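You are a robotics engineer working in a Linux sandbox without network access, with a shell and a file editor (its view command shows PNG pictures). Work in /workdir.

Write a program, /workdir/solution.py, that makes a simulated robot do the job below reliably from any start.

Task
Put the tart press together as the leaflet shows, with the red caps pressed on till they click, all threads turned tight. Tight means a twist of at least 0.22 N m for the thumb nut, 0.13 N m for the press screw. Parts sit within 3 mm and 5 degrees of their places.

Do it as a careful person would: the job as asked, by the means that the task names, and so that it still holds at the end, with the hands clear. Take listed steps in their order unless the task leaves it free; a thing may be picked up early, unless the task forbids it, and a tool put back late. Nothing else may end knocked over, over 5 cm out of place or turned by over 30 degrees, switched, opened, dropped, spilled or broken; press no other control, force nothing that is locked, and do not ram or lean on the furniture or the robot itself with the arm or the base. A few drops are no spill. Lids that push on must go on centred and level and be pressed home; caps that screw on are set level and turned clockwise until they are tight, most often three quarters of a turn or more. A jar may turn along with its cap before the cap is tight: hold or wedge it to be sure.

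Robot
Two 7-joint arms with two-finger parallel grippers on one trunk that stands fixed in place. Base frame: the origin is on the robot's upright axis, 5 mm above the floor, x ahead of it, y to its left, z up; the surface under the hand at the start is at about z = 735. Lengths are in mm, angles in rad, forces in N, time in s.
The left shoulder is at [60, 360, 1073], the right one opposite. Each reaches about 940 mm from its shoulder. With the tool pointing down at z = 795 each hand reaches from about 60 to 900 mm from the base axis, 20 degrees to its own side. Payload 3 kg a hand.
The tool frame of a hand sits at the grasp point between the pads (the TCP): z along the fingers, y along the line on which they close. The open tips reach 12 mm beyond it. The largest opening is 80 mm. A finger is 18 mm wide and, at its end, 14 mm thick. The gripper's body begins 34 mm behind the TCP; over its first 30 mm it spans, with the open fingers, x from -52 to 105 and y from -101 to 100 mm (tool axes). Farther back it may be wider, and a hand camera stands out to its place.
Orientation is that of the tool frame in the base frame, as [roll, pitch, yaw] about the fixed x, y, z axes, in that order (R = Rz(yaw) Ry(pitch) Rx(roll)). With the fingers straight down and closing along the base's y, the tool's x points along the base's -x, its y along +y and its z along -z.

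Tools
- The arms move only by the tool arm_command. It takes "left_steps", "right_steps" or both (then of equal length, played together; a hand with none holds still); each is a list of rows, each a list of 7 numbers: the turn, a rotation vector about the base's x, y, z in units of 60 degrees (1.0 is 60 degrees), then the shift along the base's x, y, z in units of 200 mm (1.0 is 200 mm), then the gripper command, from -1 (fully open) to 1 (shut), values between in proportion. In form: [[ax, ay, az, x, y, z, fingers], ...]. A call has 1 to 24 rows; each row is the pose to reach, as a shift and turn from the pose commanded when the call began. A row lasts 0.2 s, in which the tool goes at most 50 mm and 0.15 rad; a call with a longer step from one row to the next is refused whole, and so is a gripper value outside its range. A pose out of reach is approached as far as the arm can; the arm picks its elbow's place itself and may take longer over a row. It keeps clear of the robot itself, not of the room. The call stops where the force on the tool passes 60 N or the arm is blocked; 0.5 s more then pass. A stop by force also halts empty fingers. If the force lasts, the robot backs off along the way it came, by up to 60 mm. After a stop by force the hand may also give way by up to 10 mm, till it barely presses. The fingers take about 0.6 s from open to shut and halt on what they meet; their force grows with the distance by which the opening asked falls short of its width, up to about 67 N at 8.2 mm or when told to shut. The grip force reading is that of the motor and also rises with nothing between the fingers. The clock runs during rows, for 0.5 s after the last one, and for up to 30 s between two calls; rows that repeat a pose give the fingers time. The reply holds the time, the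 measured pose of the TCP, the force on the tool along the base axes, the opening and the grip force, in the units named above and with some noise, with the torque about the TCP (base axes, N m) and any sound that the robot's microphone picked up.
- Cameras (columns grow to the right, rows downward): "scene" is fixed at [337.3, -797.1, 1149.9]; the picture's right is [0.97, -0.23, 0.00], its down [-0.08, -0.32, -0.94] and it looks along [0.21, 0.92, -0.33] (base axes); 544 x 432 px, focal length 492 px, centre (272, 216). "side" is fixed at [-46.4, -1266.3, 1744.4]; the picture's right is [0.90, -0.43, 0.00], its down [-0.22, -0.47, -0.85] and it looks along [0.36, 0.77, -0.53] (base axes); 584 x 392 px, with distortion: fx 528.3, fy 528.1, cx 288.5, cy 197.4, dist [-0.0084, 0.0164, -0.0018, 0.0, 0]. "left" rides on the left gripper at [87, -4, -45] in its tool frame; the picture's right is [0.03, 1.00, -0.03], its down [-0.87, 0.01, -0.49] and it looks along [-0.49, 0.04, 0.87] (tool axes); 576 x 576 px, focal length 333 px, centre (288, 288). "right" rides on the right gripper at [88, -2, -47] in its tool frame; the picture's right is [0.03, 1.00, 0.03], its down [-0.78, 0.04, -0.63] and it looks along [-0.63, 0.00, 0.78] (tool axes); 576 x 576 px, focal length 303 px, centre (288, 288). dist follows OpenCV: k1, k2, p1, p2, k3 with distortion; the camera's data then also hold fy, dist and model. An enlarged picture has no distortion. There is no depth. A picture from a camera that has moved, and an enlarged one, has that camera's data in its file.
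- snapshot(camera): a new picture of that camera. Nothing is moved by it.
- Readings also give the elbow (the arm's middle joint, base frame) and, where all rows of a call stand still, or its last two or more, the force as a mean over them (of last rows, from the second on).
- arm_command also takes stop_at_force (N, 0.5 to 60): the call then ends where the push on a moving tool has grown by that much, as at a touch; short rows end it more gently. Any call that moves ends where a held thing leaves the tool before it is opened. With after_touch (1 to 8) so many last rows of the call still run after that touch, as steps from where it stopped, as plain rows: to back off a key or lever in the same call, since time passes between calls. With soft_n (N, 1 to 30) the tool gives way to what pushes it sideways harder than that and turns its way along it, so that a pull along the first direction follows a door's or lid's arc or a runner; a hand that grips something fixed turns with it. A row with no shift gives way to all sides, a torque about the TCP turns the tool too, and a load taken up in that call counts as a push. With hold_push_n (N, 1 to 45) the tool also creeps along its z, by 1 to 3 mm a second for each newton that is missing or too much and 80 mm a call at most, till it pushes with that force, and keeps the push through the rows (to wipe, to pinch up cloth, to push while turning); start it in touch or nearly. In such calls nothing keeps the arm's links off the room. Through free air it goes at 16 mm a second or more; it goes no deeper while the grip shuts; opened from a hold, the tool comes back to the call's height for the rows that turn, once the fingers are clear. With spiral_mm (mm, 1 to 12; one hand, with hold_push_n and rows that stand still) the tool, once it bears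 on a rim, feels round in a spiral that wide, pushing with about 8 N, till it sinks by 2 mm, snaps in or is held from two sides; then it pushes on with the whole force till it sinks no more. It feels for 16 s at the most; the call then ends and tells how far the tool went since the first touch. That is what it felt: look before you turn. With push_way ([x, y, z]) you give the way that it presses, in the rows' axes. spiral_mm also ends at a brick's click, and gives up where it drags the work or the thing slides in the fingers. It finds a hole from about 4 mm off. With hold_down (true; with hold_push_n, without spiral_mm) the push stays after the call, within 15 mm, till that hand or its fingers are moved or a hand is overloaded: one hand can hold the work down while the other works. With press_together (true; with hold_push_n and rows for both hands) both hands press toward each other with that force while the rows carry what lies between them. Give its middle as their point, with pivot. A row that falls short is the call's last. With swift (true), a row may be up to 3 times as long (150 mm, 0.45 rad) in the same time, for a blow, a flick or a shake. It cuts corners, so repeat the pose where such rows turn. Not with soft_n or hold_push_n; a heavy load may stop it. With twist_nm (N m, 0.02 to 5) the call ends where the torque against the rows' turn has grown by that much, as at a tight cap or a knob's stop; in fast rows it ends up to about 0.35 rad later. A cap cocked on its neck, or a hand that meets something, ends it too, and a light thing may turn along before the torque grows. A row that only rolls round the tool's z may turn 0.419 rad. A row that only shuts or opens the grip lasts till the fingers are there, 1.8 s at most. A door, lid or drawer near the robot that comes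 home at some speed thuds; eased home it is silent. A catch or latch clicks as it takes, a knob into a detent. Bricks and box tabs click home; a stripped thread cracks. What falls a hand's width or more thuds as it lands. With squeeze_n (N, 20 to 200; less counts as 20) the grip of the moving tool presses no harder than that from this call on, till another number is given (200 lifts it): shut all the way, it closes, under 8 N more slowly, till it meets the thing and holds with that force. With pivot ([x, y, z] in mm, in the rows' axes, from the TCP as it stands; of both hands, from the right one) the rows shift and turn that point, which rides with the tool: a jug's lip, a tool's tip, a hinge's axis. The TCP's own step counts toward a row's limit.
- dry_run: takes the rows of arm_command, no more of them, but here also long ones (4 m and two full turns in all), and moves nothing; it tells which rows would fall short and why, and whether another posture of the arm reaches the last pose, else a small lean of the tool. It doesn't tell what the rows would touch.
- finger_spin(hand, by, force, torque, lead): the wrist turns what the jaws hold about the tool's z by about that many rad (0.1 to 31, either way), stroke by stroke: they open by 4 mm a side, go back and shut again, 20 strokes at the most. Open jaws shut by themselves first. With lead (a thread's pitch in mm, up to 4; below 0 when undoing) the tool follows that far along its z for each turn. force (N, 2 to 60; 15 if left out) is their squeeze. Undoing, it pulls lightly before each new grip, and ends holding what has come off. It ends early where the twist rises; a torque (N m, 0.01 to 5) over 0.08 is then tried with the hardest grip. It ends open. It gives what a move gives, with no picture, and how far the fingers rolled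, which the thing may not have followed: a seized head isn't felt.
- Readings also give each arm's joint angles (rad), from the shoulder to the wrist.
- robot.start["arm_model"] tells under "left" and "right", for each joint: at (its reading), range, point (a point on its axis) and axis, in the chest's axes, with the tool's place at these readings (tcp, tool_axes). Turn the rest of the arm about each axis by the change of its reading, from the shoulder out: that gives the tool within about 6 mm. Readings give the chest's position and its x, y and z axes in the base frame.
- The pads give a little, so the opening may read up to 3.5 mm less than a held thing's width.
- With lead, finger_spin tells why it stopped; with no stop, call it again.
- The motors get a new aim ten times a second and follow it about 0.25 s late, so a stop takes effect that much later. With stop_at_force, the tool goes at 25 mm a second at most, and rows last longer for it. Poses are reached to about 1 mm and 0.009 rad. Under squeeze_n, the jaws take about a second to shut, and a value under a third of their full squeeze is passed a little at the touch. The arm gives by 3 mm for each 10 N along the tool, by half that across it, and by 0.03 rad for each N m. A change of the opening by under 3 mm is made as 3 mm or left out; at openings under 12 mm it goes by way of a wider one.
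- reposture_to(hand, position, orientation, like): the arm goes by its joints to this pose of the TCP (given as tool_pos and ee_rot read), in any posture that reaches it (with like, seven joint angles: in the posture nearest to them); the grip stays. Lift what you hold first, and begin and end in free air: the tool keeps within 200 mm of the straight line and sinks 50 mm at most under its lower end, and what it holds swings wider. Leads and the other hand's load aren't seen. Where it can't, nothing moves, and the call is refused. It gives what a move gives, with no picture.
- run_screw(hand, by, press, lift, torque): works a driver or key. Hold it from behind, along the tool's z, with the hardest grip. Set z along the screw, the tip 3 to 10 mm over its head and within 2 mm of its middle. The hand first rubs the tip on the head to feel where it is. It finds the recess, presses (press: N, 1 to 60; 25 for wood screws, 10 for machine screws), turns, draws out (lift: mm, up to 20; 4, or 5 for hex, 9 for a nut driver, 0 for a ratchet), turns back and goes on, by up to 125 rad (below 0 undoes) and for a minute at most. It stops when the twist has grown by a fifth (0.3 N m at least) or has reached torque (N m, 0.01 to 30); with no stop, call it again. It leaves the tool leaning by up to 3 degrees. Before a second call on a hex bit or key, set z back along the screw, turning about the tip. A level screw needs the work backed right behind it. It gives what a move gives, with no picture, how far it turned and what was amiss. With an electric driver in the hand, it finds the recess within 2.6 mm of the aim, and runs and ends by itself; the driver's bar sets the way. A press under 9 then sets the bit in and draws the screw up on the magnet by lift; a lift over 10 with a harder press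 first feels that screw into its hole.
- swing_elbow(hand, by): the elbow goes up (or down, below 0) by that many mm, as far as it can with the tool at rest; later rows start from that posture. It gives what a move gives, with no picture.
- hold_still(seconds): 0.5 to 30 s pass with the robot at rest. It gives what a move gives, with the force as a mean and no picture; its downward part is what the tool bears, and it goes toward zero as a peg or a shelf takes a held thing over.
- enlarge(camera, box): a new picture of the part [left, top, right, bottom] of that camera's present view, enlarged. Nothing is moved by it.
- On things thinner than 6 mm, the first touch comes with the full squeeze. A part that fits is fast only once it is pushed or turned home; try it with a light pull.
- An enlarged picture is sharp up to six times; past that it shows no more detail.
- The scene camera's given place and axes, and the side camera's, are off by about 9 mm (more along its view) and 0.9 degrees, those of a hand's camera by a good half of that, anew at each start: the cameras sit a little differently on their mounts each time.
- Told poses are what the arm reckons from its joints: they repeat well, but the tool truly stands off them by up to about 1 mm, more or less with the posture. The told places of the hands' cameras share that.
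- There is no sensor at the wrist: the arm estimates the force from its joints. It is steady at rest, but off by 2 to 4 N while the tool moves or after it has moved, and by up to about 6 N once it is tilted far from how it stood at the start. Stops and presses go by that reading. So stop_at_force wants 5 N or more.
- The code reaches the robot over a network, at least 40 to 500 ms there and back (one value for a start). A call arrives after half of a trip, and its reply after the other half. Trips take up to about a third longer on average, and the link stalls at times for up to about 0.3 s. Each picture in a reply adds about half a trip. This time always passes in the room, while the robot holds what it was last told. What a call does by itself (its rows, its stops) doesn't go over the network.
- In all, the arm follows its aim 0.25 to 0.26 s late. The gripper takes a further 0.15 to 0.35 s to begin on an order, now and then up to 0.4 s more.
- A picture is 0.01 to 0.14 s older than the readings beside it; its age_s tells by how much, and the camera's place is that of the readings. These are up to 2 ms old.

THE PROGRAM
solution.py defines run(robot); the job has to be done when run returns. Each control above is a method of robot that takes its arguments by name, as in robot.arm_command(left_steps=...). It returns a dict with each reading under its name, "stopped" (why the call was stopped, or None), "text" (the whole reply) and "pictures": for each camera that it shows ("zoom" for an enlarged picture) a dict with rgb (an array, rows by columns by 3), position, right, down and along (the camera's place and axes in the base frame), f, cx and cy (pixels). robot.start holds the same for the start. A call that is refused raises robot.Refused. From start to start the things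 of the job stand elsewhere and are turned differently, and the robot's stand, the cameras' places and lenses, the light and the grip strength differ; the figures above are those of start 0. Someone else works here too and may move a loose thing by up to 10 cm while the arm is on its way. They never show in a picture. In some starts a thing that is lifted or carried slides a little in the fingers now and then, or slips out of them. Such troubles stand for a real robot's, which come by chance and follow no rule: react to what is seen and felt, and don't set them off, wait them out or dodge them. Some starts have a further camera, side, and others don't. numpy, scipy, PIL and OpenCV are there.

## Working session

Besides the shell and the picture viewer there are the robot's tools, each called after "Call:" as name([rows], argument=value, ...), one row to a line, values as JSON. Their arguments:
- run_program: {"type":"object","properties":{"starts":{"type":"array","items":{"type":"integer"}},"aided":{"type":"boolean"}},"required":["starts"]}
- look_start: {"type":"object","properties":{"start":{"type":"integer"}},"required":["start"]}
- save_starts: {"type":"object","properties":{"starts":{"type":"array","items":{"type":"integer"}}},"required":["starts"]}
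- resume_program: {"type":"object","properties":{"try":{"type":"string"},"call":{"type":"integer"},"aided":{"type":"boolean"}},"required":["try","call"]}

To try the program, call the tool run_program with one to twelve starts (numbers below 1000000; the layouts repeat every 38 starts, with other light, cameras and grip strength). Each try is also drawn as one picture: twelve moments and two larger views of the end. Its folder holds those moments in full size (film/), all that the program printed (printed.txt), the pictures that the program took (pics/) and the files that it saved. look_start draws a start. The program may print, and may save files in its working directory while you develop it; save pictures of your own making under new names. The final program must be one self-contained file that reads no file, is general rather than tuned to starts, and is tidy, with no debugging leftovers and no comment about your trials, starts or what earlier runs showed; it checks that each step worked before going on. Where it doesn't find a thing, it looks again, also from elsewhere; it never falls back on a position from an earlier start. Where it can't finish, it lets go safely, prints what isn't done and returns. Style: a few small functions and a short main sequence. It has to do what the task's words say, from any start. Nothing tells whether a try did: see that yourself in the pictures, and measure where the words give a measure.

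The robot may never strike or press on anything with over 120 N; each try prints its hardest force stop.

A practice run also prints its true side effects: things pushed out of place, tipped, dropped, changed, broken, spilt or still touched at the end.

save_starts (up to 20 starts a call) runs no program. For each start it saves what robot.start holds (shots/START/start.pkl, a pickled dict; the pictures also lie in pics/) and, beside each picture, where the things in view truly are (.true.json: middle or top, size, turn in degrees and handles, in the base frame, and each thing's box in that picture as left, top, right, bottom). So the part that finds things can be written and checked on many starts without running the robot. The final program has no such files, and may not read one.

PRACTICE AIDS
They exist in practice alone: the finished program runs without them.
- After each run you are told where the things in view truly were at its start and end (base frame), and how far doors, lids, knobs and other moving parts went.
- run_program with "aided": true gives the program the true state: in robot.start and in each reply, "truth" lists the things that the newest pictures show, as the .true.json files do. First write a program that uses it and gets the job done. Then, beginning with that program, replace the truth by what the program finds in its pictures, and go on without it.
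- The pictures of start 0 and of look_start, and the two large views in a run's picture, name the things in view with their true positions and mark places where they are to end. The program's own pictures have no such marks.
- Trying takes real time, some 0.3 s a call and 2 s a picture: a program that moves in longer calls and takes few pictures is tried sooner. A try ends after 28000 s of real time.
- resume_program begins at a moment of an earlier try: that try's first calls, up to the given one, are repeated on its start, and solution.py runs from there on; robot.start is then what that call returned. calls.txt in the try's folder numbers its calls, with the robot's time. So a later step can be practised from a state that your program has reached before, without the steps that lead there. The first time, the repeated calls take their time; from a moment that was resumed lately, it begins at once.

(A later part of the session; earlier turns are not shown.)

View /tmp/a.png

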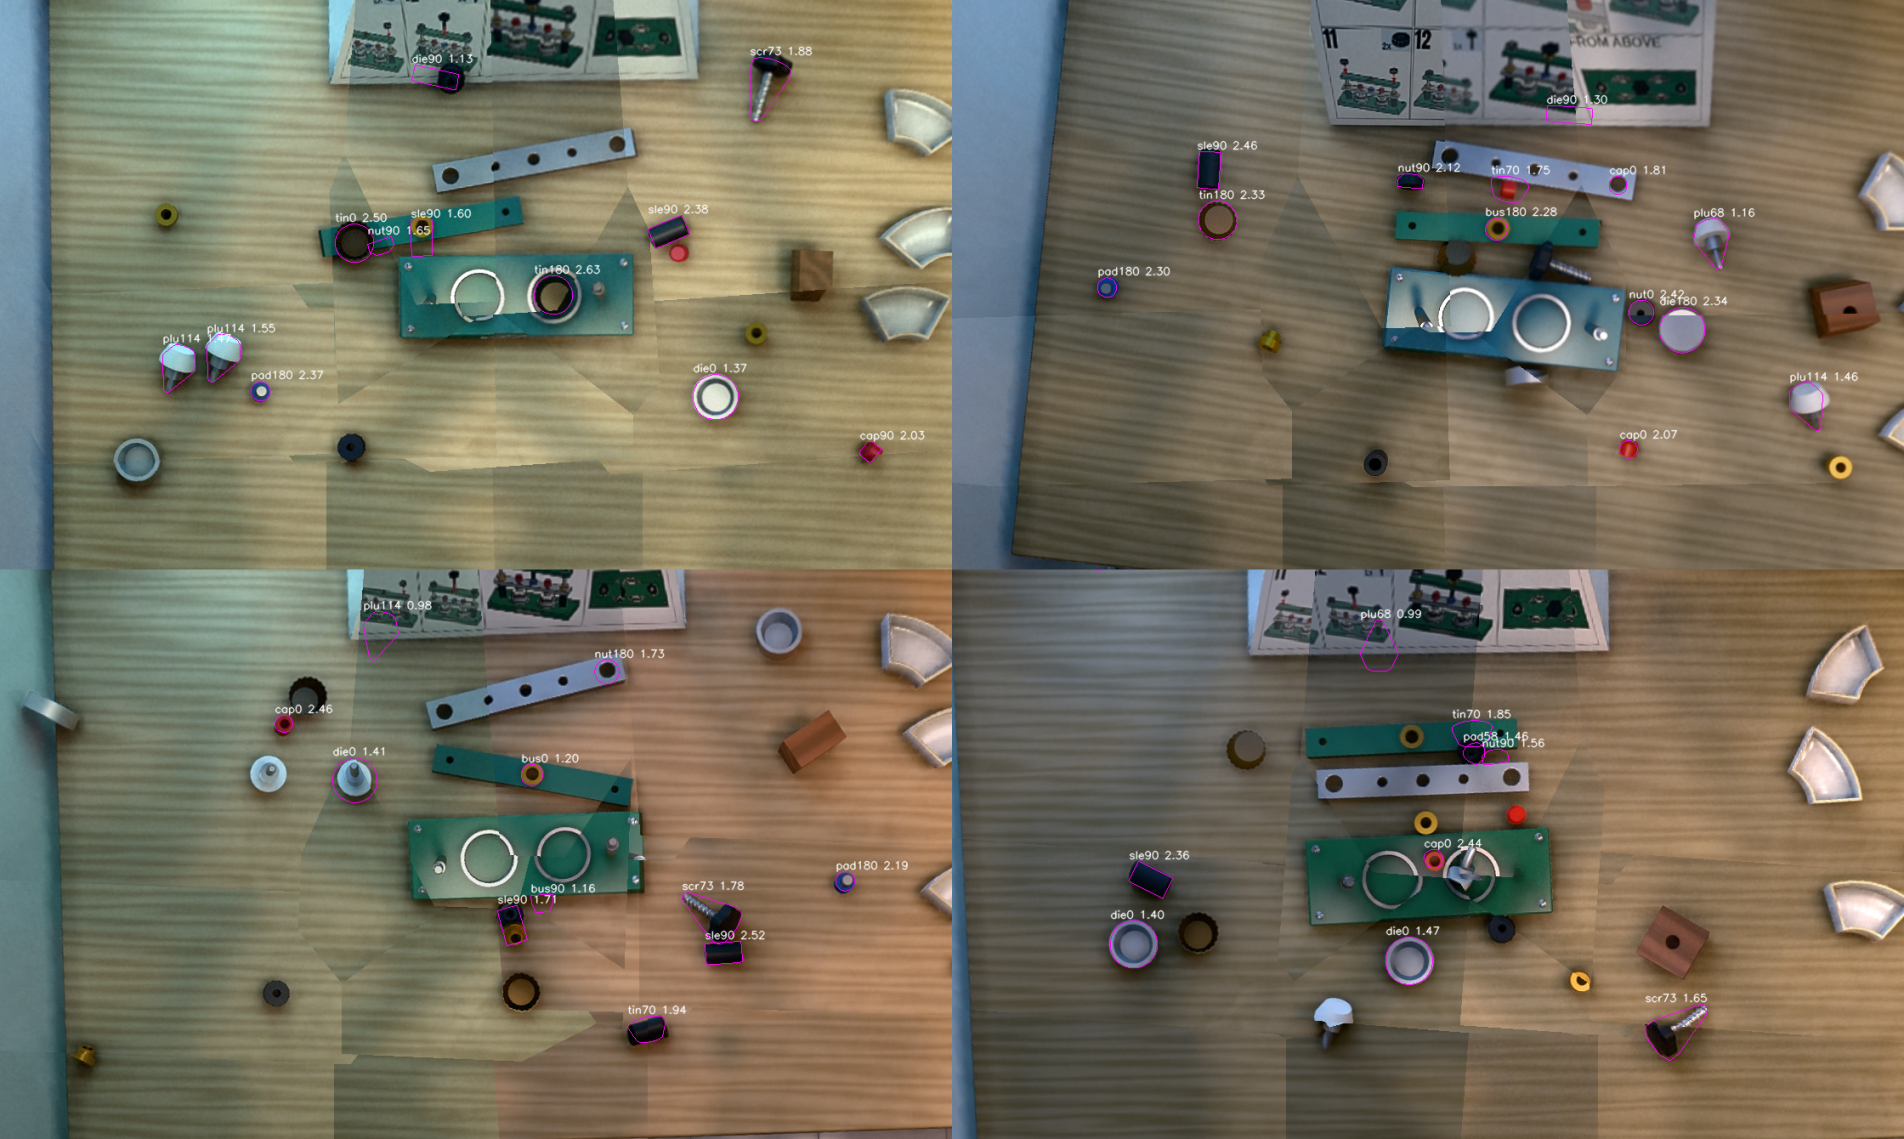

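```bash
cd /workdir && wc -l dev/src/* && cat dev/build.sh
```

```text
  181 dev/src/a_geom.py
   85 dev/src/b_parts.py
  145 dev/src/c_vision.py
   55 dev/src/d_search.py
  154 dev/src/f_find.py
  166 dev/src/g_arm.py
   47 dev/src/h_calib.py
  113 dev/src/i_scene.py
  218 dev/src/j_plan.py
  313 dev/src/k_work.py
   66 dev/src/z_dev.py
 1543 total
#!/bin/bash
# dev build (hooks) by default; "final" strips the dev lines
cd /workdir
if [ "$1" = final ]; then cat dev/src/[a-y]*.py | grep -v '# dev$' > solution.py; else cat dev/src/*.py > solution.py; fi
python3 -c "import ast;ast.parse(open('/workdir/solution.py').read())" && wc -l solution.py
```

```bash
cd /workdir && cat dev/src/a_geom.py dev/src/b_parts.py dev/src/c_vision.py
```

```text
"""Put the tart press together.

The hand cameras are calibrated on the finger pads and the press base, and every part is found by
fitting its edge model. Each part is looked at again before it is gripped, measured in the
fingers, set in by touch and checked in its seat. Lengths are in mm, poses are 4 x 4 matrices.
"""
from collections import Counter
from contextlib import suppress
from copy import deepcopy
from dataclasses import dataclass
from itertools import product
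from types import SimpleNamespace

import cv2
import numpy as np
from numpy.linalg import inv, norm
from scipy import ndimage
from scipy.spatial import ConvexHull, cKDTree
from scipy.spatial.distance import cdist
from scipy.spatial.transform import Rotation


class Trouble(Exception):
    """A step did not work."""


# ---------------------------------------------------------------- geometry

def frame(at=(0, 0, 0), turn=(0, 0, 0)):
    pose = np.eye(4)
    pose[:3, 3] = at
    pose[:3, :3] = cv2.Rodrigues(np.array(turn, float))[0]
    return pose


def rise(z):
    return frame((0, 0, z))


def yawed(angle):
    return frame(turn=(0, 0, angle))


def pitched(angle):
    return frame(turn=(0, angle, 0))


def apply(pose, points):
    return points @ pose[:3, :3].T + pose[:3, 3]


def turn_of(pose):
    return Rotation.from_matrix(pose[:3, :3]).as_rotvec()


def unit(vectors):
    return vectors / np.maximum(norm(vectors, axis=-1, keepdims=True), 1e-9)


def spread(low, high, step):
    return np.linspace(low, high, int(np.ceil(norm(np.subtract(high, low)) / step)) + 1)


def grid(*axes):
    return np.stack(np.meshgrid(*axes, indexing="ij"), -1)


def level_shifts(reach, step):
    return grid(spread(-reach, reach, step), spread(-reach, reach, step), [0]).reshape(-1, 3)


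def circle(x, radius, z, count):
    """Points on a level circle, and their tangents."""
    angle = np.arange(count) * 2 * np.pi / count
    cos, sin = np.cos(angle), np.sin(angle)
    return np.c_[x + radius * cos, radius * sin, z + 0 * cos], np.c_[-sin, cos, 0 * cos]


def line(start, end, step=2):
    """Points on a straight edge, and their tangents."""
    points = spread(start, end, step)[1:-1]
    return points, np.tile(unit(np.subtract(end, start)), (len(points), 1))


class Shape:
    """Turned bodies and boxes, less turned holes. A turned form is (x, [(radius, z), ...])."""
    rolls = (0,)        # turns about its upright axis that are worth a try in a fit

    def __init__(self, turned=(), holes=(), boxes=(), scale=1.0):
        self.turned = [(x * scale, np.array(form) * scale) for x, form in turned]
        self.holes = [(x * scale, np.array(form) * scale) for x, form in holes]
        self.boxes = [np.array(box) * scale for box in boxes]
        self.creases = [circle(x, radius, z, int(20 + 2 * radius))
                        for x, form in self.turned + self.holes for radius, z in form]
        for box in self.boxes:
            corners = grid(*box.T).reshape(-1, 3)
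            self.creases += [line(a, b, norm(b - a) ** 0.5 / 5) for a, b in product(corners, repeat=2)
                             if (a != b).sum() == 1 and (a <= b).all()]
        skin = [circle(x, radius, z, int(6 + 2 * radius))[0] for x, form in self.turned
                for a, b in zip(form, [*form[1:], (0, form[-1, 1])]) for radius, z in spread(a, b, 5)]
        skin += [grid(*(spread(a, b, 6) for a, b in box.T)).reshape(-1, 3) for box in self.boxes]
        self.cloud = np.vstack(skin)
        self.height = self.cloud[:, 2].max()
        self.radius = self.cloud[:, 1].max()

    def scaled(self, scale):
        return type(self)(self.turned, self.holes, self.boxes, scale)

    def contains(self, points):
        def depth(x, form):
            radius = np.interp(points[..., 2], form[:, 1], form[:, 0], -1, -1)
            return radius - np.hypot(points[..., 0] - x, points[..., 1])

        inside = np.zeros(points.shape[:-1], bool)
        for body in self.turned:
            inside |= depth(*body) > 0.1
        for low, high in self.boxes:
            inside |= ((points > low) & (points < high)).all(-1)
        for hole in self.holes:
            inside &= depth(*hole) < -0.1
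        return inside

    def hides(self, points, eye):
        """Which of the points this shape hides from the eye."""
        steps = np.geomspace(0.4, 150, 40)[:, None]
        return self.contains(points[:, None] + unit(eye - points)[:, None] * steps).any(1)

    def lines(self, eye):
        """Points and tangents of the creases and outlines."""
        found = list(self.creases)
        for x, form in self.turned:
            away, bearing = np.hypot(eye[0] - x, eye[1]), np.arctan2(eye[1], eye[0] - x)
            for (r0, z0), (r1, z1) in zip(form, form[1:]):
                graze = r0 + (eye[2] - z0) * (r1 - r0) / max(z1 - z0, 1e-6)
                if z1 - z0 > 4 and abs(graze) < away:
                    for angle in bearing + np.arccos(graze / away) * np.array([-1, 1]):
                        cos, sin = np.cos(angle), np.sin(angle)
                        found.append(line((x + r0 * cos, r0 * sin, z0), (x + r1 * cos, r1 * sin, z1)))
        return [np.vstack(column) for column in zip(*found)]


class Bar(Shape):
    rolls = (0, -0.03, 0.03)


class Screw(Shape):
    """A turned shape with a knob of six lobes."""
    rolls = np.arange(4) * np.pi / 12

    @staticmethod
    def lobed(points, power=1):
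        wide = np.hypot(points[..., 0], points[..., 1]) > 12
        swell = (1 - 0.155 * wide * np.sin(3 * np.arctan2(points[..., 1], points[..., 0])) ** 2) ** power
        return points * np.stack([swell, swell, swell ** 0], -1)

    def contains(self, points):
        return super().contains(self.lobed(points, -1))

    def lines(self, eye):
        points, tangents = super().lines(eye)
        return self.lobed(points), unit(self.lobed(points + 0.01 * tangents) - self.lobed(points))


def pair(x, form):
    return [(-x, form), (x, form)]


def hand_boxes(opening):
    """The room that the hand takes up, in its tool frame: six finger pieces, then the body."""
    half = opening / 2
    finger = [((-9, half, -6), (9, half + 15, 12)), ((-10, half + 6, -15), (10, half + 21, -5)),
              ((-11, half + 10, -35), (11, half + 27, -14))]
    other = [((a[0], -b[1], a[2]), (b[0], -a[1], b[2])) for a, b in finger]
    body = [((-23, -104, -50), (23, 104, -34)), ((-32, -105, -125), (32, 105, -50)),
            ((-53, -19, -85), (-20, 19, -45)), ((76, -24, -90), (120, 24, -44)),
            ((30, -12, -105), (80, 12, -68)), ((-70, -70, -260), (70, 70, -112))]
    return np.array(finger + other + body, float)


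HAND_CORNERS = np.vstack([grid(*box.T).reshape(-1, 3) for box in hand_boxes(0)[6:]])

# ---------------------------------------------------------------- the parts, at scale 1

POST_X, RING_X, POST_TOP, PLATE = 105, 48, 122, 20
SLAB = ((-125, -17, 0), (125, 17, 12))
SHAPES = {
    "base": Shape(pair(RING_X, [(34, 0), (34, 7)])
                  + pair(POST_X, [(5.9, 0), (5.9, 101.6), (4, 101.6), (4, 120.3), (3, POST_TOP)]),
                  pair(RING_X, [(28.8, 0), (28.8, 3.8), (30, 7)]), [((-144.3, -49.5, -PLATE), (144.3, 49.5, 0))]),
    "die": Shape([(0, [(27.9, 0), (27.9, 19)])], [(0, [(17.3, 6.2), (22.7, 19)])]),
    "tin": Shape([(0, [(17.1, 0), (23.8, 18)])], [(0, [(16.7, 2.8), (23, 18)])]),
    "plunger": Shape([(0, [(15.2, 0), (22.1, 17), (11, 17), (11, 36), (4.95, 36), (4.95, 55.7), (3, 59)])]),
    "sleeve": Shape([(0, [(12.95, 0), (12.95, 44.6)])], [(0, [(6.5, 0), (6.5, 44.6)])]),
    "ram bar": Bar([], pair(POST_X, [(9.8, 0), (9.8, 11), (10.8, 12)])
                   + pair(RING_X, [(5.5, 0), (5.5, 11), (6.5, 12)])
                   + [(0, [(7.4, 0), (7.4, 11), (8.4, 12)])], [SLAB]),
    "bush": Shape([(0, [(8.9, 0), (8.9, 11.2), (13.4, 11.2), (13.4, 20.8)])], [(0, [(6.5, 0), (6.5, 20.8)])]),
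    "cap": Shape([(0, [(10.95, 0), (10.95, 15), (8, 18)])], [(0, [(5, 0), (5, 11)])]),
    "pad": Shape([(0, [(7, 0), (7, 8), (11.95, 8), (11.95, 17), (11, 18)])]),
    "bridge": Bar([(0, [(13.9, 12), (13.9, 15.5)])],
                  pair(POST_X, [(4.5, 0), (4.5, 11), (5.5, 12)]) + [(0, [(7, 0), (7, 14.5), (8.3, 15.5)])], [SLAB]),
    "nut": Shape([(0, [(8.2, 0), (8.2, 5.5), (15.3, 5.5), (15.3, 16)])], [(0, [(4.4, 0), (4.4, 16)])]),
    "screw": Screw([(0, [(3.3, 0), (6.1, 2), (6.1, 56), (24.5, 61.2), (24.5, 73.7), (11.7, 76)])]),
}


@dataclass
class Kind:
    colour: str
    rim: float          # height of its clearest level edge
    seats: tuple        # x of its seats on the base
    level: float        # height of its seats over the plate
    entry: float        # height over the plate at which it can first touch
    play: float         # how far off it may be, and still find its way in
    tips: float         # height of the fingertips on the part
    width: float        # its width there
    proud: float = 0    # how far it stands over its seat till it is pressed or turned home
    lead: float = 0     # of its thread
    tight: float = 0    # N m
    squeeze: float = 40
    lean: float = 0     # of the hand on it


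RINGS, POSTS = (-RING_X, RING_X), (-POST_X, POST_X)
KINDS = {               # in the leaflet's order
    "die": Kind("grey", 19, RINGS, 0, 7, 2, 9, 56),
    "tin": Kind("dark", 18, RINGS, 6.2, 12, 2, 13.5, 48, squeeze=20),
    "plunger": Kind("grey", 17, RINGS, 10, 15, 2, 22, 22),
    "sleeve": Kind("black", 44.6, POSTS, 0, POST_TOP, 0.7, 32, 26),
    "ram bar": Kind("grey", 12, (0,), 45, POST_TOP, 2, 2, 34, squeeze=200, lean=0.35),
    "bush": Kind("brass", 20.8, POSTS, 46, POST_TOP, 0.7, 11, 27, proud=7),
    "cap": Kind("red", 15, RINGS, 57.5, 68, 1.2, 4, 22, proud=2, squeeze=200),
    "pad": Kind("blue", 17, (0,), 49, 57, 1, 9.5, 24, proud=1),
    "bridge": Kind("green", 12, (0,), 101, POST_TOP, 1, 2, 34, squeeze=200),
    "nut": Kind("dark", 16, POSTS, 113, POST_TOP, 0.8, 4, 31, proud=8, lead=1.25, tight=0.22),
    "screw": Kind("black", 73.7, (0,), 69.3, 119, 2, 59, 48, proud=41, lead=10, tight=0.13, squeeze=30, lean=-0.55),
}


@dataclass(eq=False)
class Thing:
    name: str
    shape: Shape
    pose: np.ndarray
    score: float = 0.0

    @property
    def at(self):
        return self.pose[:3, 3]

    @property
    def cloud(self):
        return apply(self.pose, self.shape.cloud)

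    @property
    def middle(self):
        return self.cloud.mean(0)

    def put(self, pose):
        return Thing(self.name, self.shape, pose)


def clouds(things):
    return np.vstack([np.zeros(3), *(thing.cloud for thing in things)])


# ---------------------------------------------------------------- fitting edge models to pictures

def sample(image, pixels):
    return cv2.remap(image, pixels.astype("f4"), None, cv2.INTER_LINEAR)


class View:
    """A picture from a hand camera, with the state of that hand."""

    def __init__(self, picture, arm):
        self.arm, self.hand, self.opening = arm, arm.pose, arm.opening
        axes = np.c_[picture["right"], picture["down"], picture["along"]]
        self.told = frame(picture["position"], turn_of(axes))
        self.f, self.centre = picture["f"], np.array([picture["cx"], picture["cy"]]) - 0.5
        self.image = cv2.GaussianBlur(np.log(picture["rgb"].astype("f4") + 20), (0, 0), 0.7)
        self.striking = np.tanh(norm(self.image - np.log(cv2.medianBlur(picture["rgb"], 91) + np.float32(20)), axis=2) ** 2 * 3)
        self.open = np.pad(np.ones(np.subtract(self.image.shape[:2], 6), "u1"), 3)

    @property
    def camera(self):
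        return self.told @ self.arm.mount

    def pixels(self, points):
        """Pixels of points that are given in the camera's frame."""
        return points[..., :2] / np.maximum(points[..., 2:], 1) * self.f + self.centre

    def project(self, points):
        return self.pixels(apply(inv(self.camera), points))

    def pixel_size(self, points):
        return np.median(apply(inv(self.camera), points)[:, 2]) / self.f

    def mask_hand(self):
        for box in hand_boxes(self.opening)[:7]:
            corners = self.project(apply(self.hand, grid(*box.T).reshape(-1, 3)))
            cv2.fillConvexPoly(self.open, cv2.convexHull(corners.astype("i4")), 0)
        self.open = cv2.erode(self.open, np.ones((5, 5), "u1"))
        return self

    def clear_of(self, things):
        """A mask of the pixels that show neither the hand nor these things."""
        pixels = self.project(clouds(things))
        clear = self.open.copy()
        clear[tuple(np.rint(pixels[self.shows(pixels), ::-1]).astype(int).T)] = 0
        return cv2.erode(clear, np.ones((5, 5), "u1"))

    def shows(self, pixels):
        return sample(self.open, pixels[None])[0] > 0

    def outline(self, shape, pose, others=()):
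        """The shape's edge points that are in sight, with their pixels and normals."""
        eye = self.camera[:3, 3]
        points, tangents = shape.lines(apply(inv(pose), eye))
        pixels = self.project(apply(pose, points))
        normals = unit(self.project(apply(pose, points + 0.1 * tangents)) - pixels)[:, ::-1] * (1, -1)
        seen = self.shows(pixels)
        for other in [Thing("", shape, pose), *others]:
            back = inv(other.pose)
            seen[seen] = ~other.shape.hides(apply(back @ pose, points[seen]), apply(back, eye))
        return points[seen], pixels[seen], normals[seen]

    def edge_offsets(self, pixels, normals, reach):
        """How far along each normal the clearest near edge lies, in pixels; nan for none."""
        steps = np.arange(-np.ceil(reach) - 1, np.ceil(reach) + 1.1, 0.5)
        colours = sample(self.image, pixels[:, None] + normals[:, None] * steps[:, None])
        slope = norm(colours[:, 2:] - colours[:, :-2], axis=2)
        steps, before, here, after = steps[2:-2], slope[:, :-2], slope[:, 1:-1], slope[:, 2:]
        peaks = (here >= before) & (here > after) & (here > 0.035)
        merit = peaks * np.sqrt(here) * np.exp(-(steps / reach) ** 2)
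        offsets = steps + 0.25 * (before - after) / np.minimum(before - 2 * here + after, -1e-6)
        best = np.arange(len(pixels)), merit.argmax(1)
        return np.where(merit[best] > 0, offsets[best], np.nan)

    def agreement(self, pixels, across):
        """Near 1 where the picture changes along these steps and not at right angles to them."""
        def change(step):
            return cv2.transform((sample(self.image, pixels + step) - sample(self.image, pixels - step)) ** 2, np.ones((1, 3)))

        wanted, unwanted = change(across), change(across[:, ::-1] * (1, -1))
        return (wanted - unwanted) / (wanted + unwanted + 0.03) * sample(self.open, pixels)


def fit(sightings, guess, reaches, doubt, others=()):
    """Tune numbers till the model's edges lie on those of the pictures.

    sightings(numbers) lists (view, shape, pose); edges are sought within each reach (mm) in turn.
    doubt is how far each number may be off; others are things that may hide edges.
    """
    def misses(numbers, matches):
        out = [(numbers - guess) / doubt]
        for (view, _, pose), (points, pixels, normals, weight) in zip(sightings(numbers), matches):
            out.append(((view.project(apply(pose, points)) - pixels) * normals).sum(1) * weight)
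        return np.concatenate(out)

    numbers = guess = np.array(guess, float)
    for reach in reaches:
        matches = []
        for view, shape, pose in sightings(numbers):
            points, pixels, normals = view.outline(shape, pose, others)
            offsets, size = np.zeros(0), 1
            if len(points):
                size = view.pixel_size(apply(pose, points))
                offsets = view.edge_offsets(pixels, normals, max(reach / size, 1.5))
            good = np.isfinite(offsets)
            matches.append((points[good], (pixels + normals * offsets[:, None])[good], normals[good], min(size, 0.4)))
        miss = misses(numbers, matches)
        slopes = np.array([misses(numbers + step, matches) - miss for step in np.eye(len(guess)) * 1e-4]).T / 1e-4
        change = np.zeros(len(guess))
        for _ in range(12):
            weight = 1 / (1 + (4 * (miss + slopes @ change) / reach) ** 2)
            weight[:len(guess)] = 1
            change = -np.linalg.solve(slopes.T * weight @ slopes, slopes.T * weight @ miss)
        numbers = numbers + change
    return numbers


def best_shift(thing, views, shifts, blur=1.0, others=(), fill=0):
    """The thing, moved by that one of the shifts which lays it on the most edges, and scored.

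    fill is the weight for covering pixels that are unlike their surroundings.
    """
    merit, count = np.zeros(len(shifts)), 0
    for view in views:
        points, _, normals = view.outline(thing.shape, thing.pose, others)
        if len(points):
            points = apply(thing.pose, points)
            across = normals * max(blur / view.pixel_size(points), 1)
            merit += view.agreement(view.project(points + shifts[:, None]), across).sum(1)
            merit += fill * len(points) * sample(view.striking, view.project(thing.cloud[::5] + shifts[:, None])).mean(1)
            count += len(points)
    return Thing(thing.name, thing.shape, frame(shifts[merit.argmax()]) @ thing.pose, merit.max() / max(count, 30))


def refine(thing, views, doubt, reaches=(3, 2, 1, 0.6), others=(), axes=np.eye(4)):
    """The thing as the views show it, scored; doubt is how far it may shift and turn in those axes."""
    middle = frame(thing.middle, turn_of(axes))

    def moved(numbers):
        return middle @ frame(numbers[:3], numbers[3:]) @ inv(middle) @ thing.pose

    numbers = fit(lambda numbers: [(view, thing.shape, moved(numbers)) for view in views],
                  np.zeros(6), reaches, np.maximum(doubt, 1e-6), others)
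    return best_shift(thing.put(moved(numbers)), views, np.zeros((1, 3)), 0.7, others)
```

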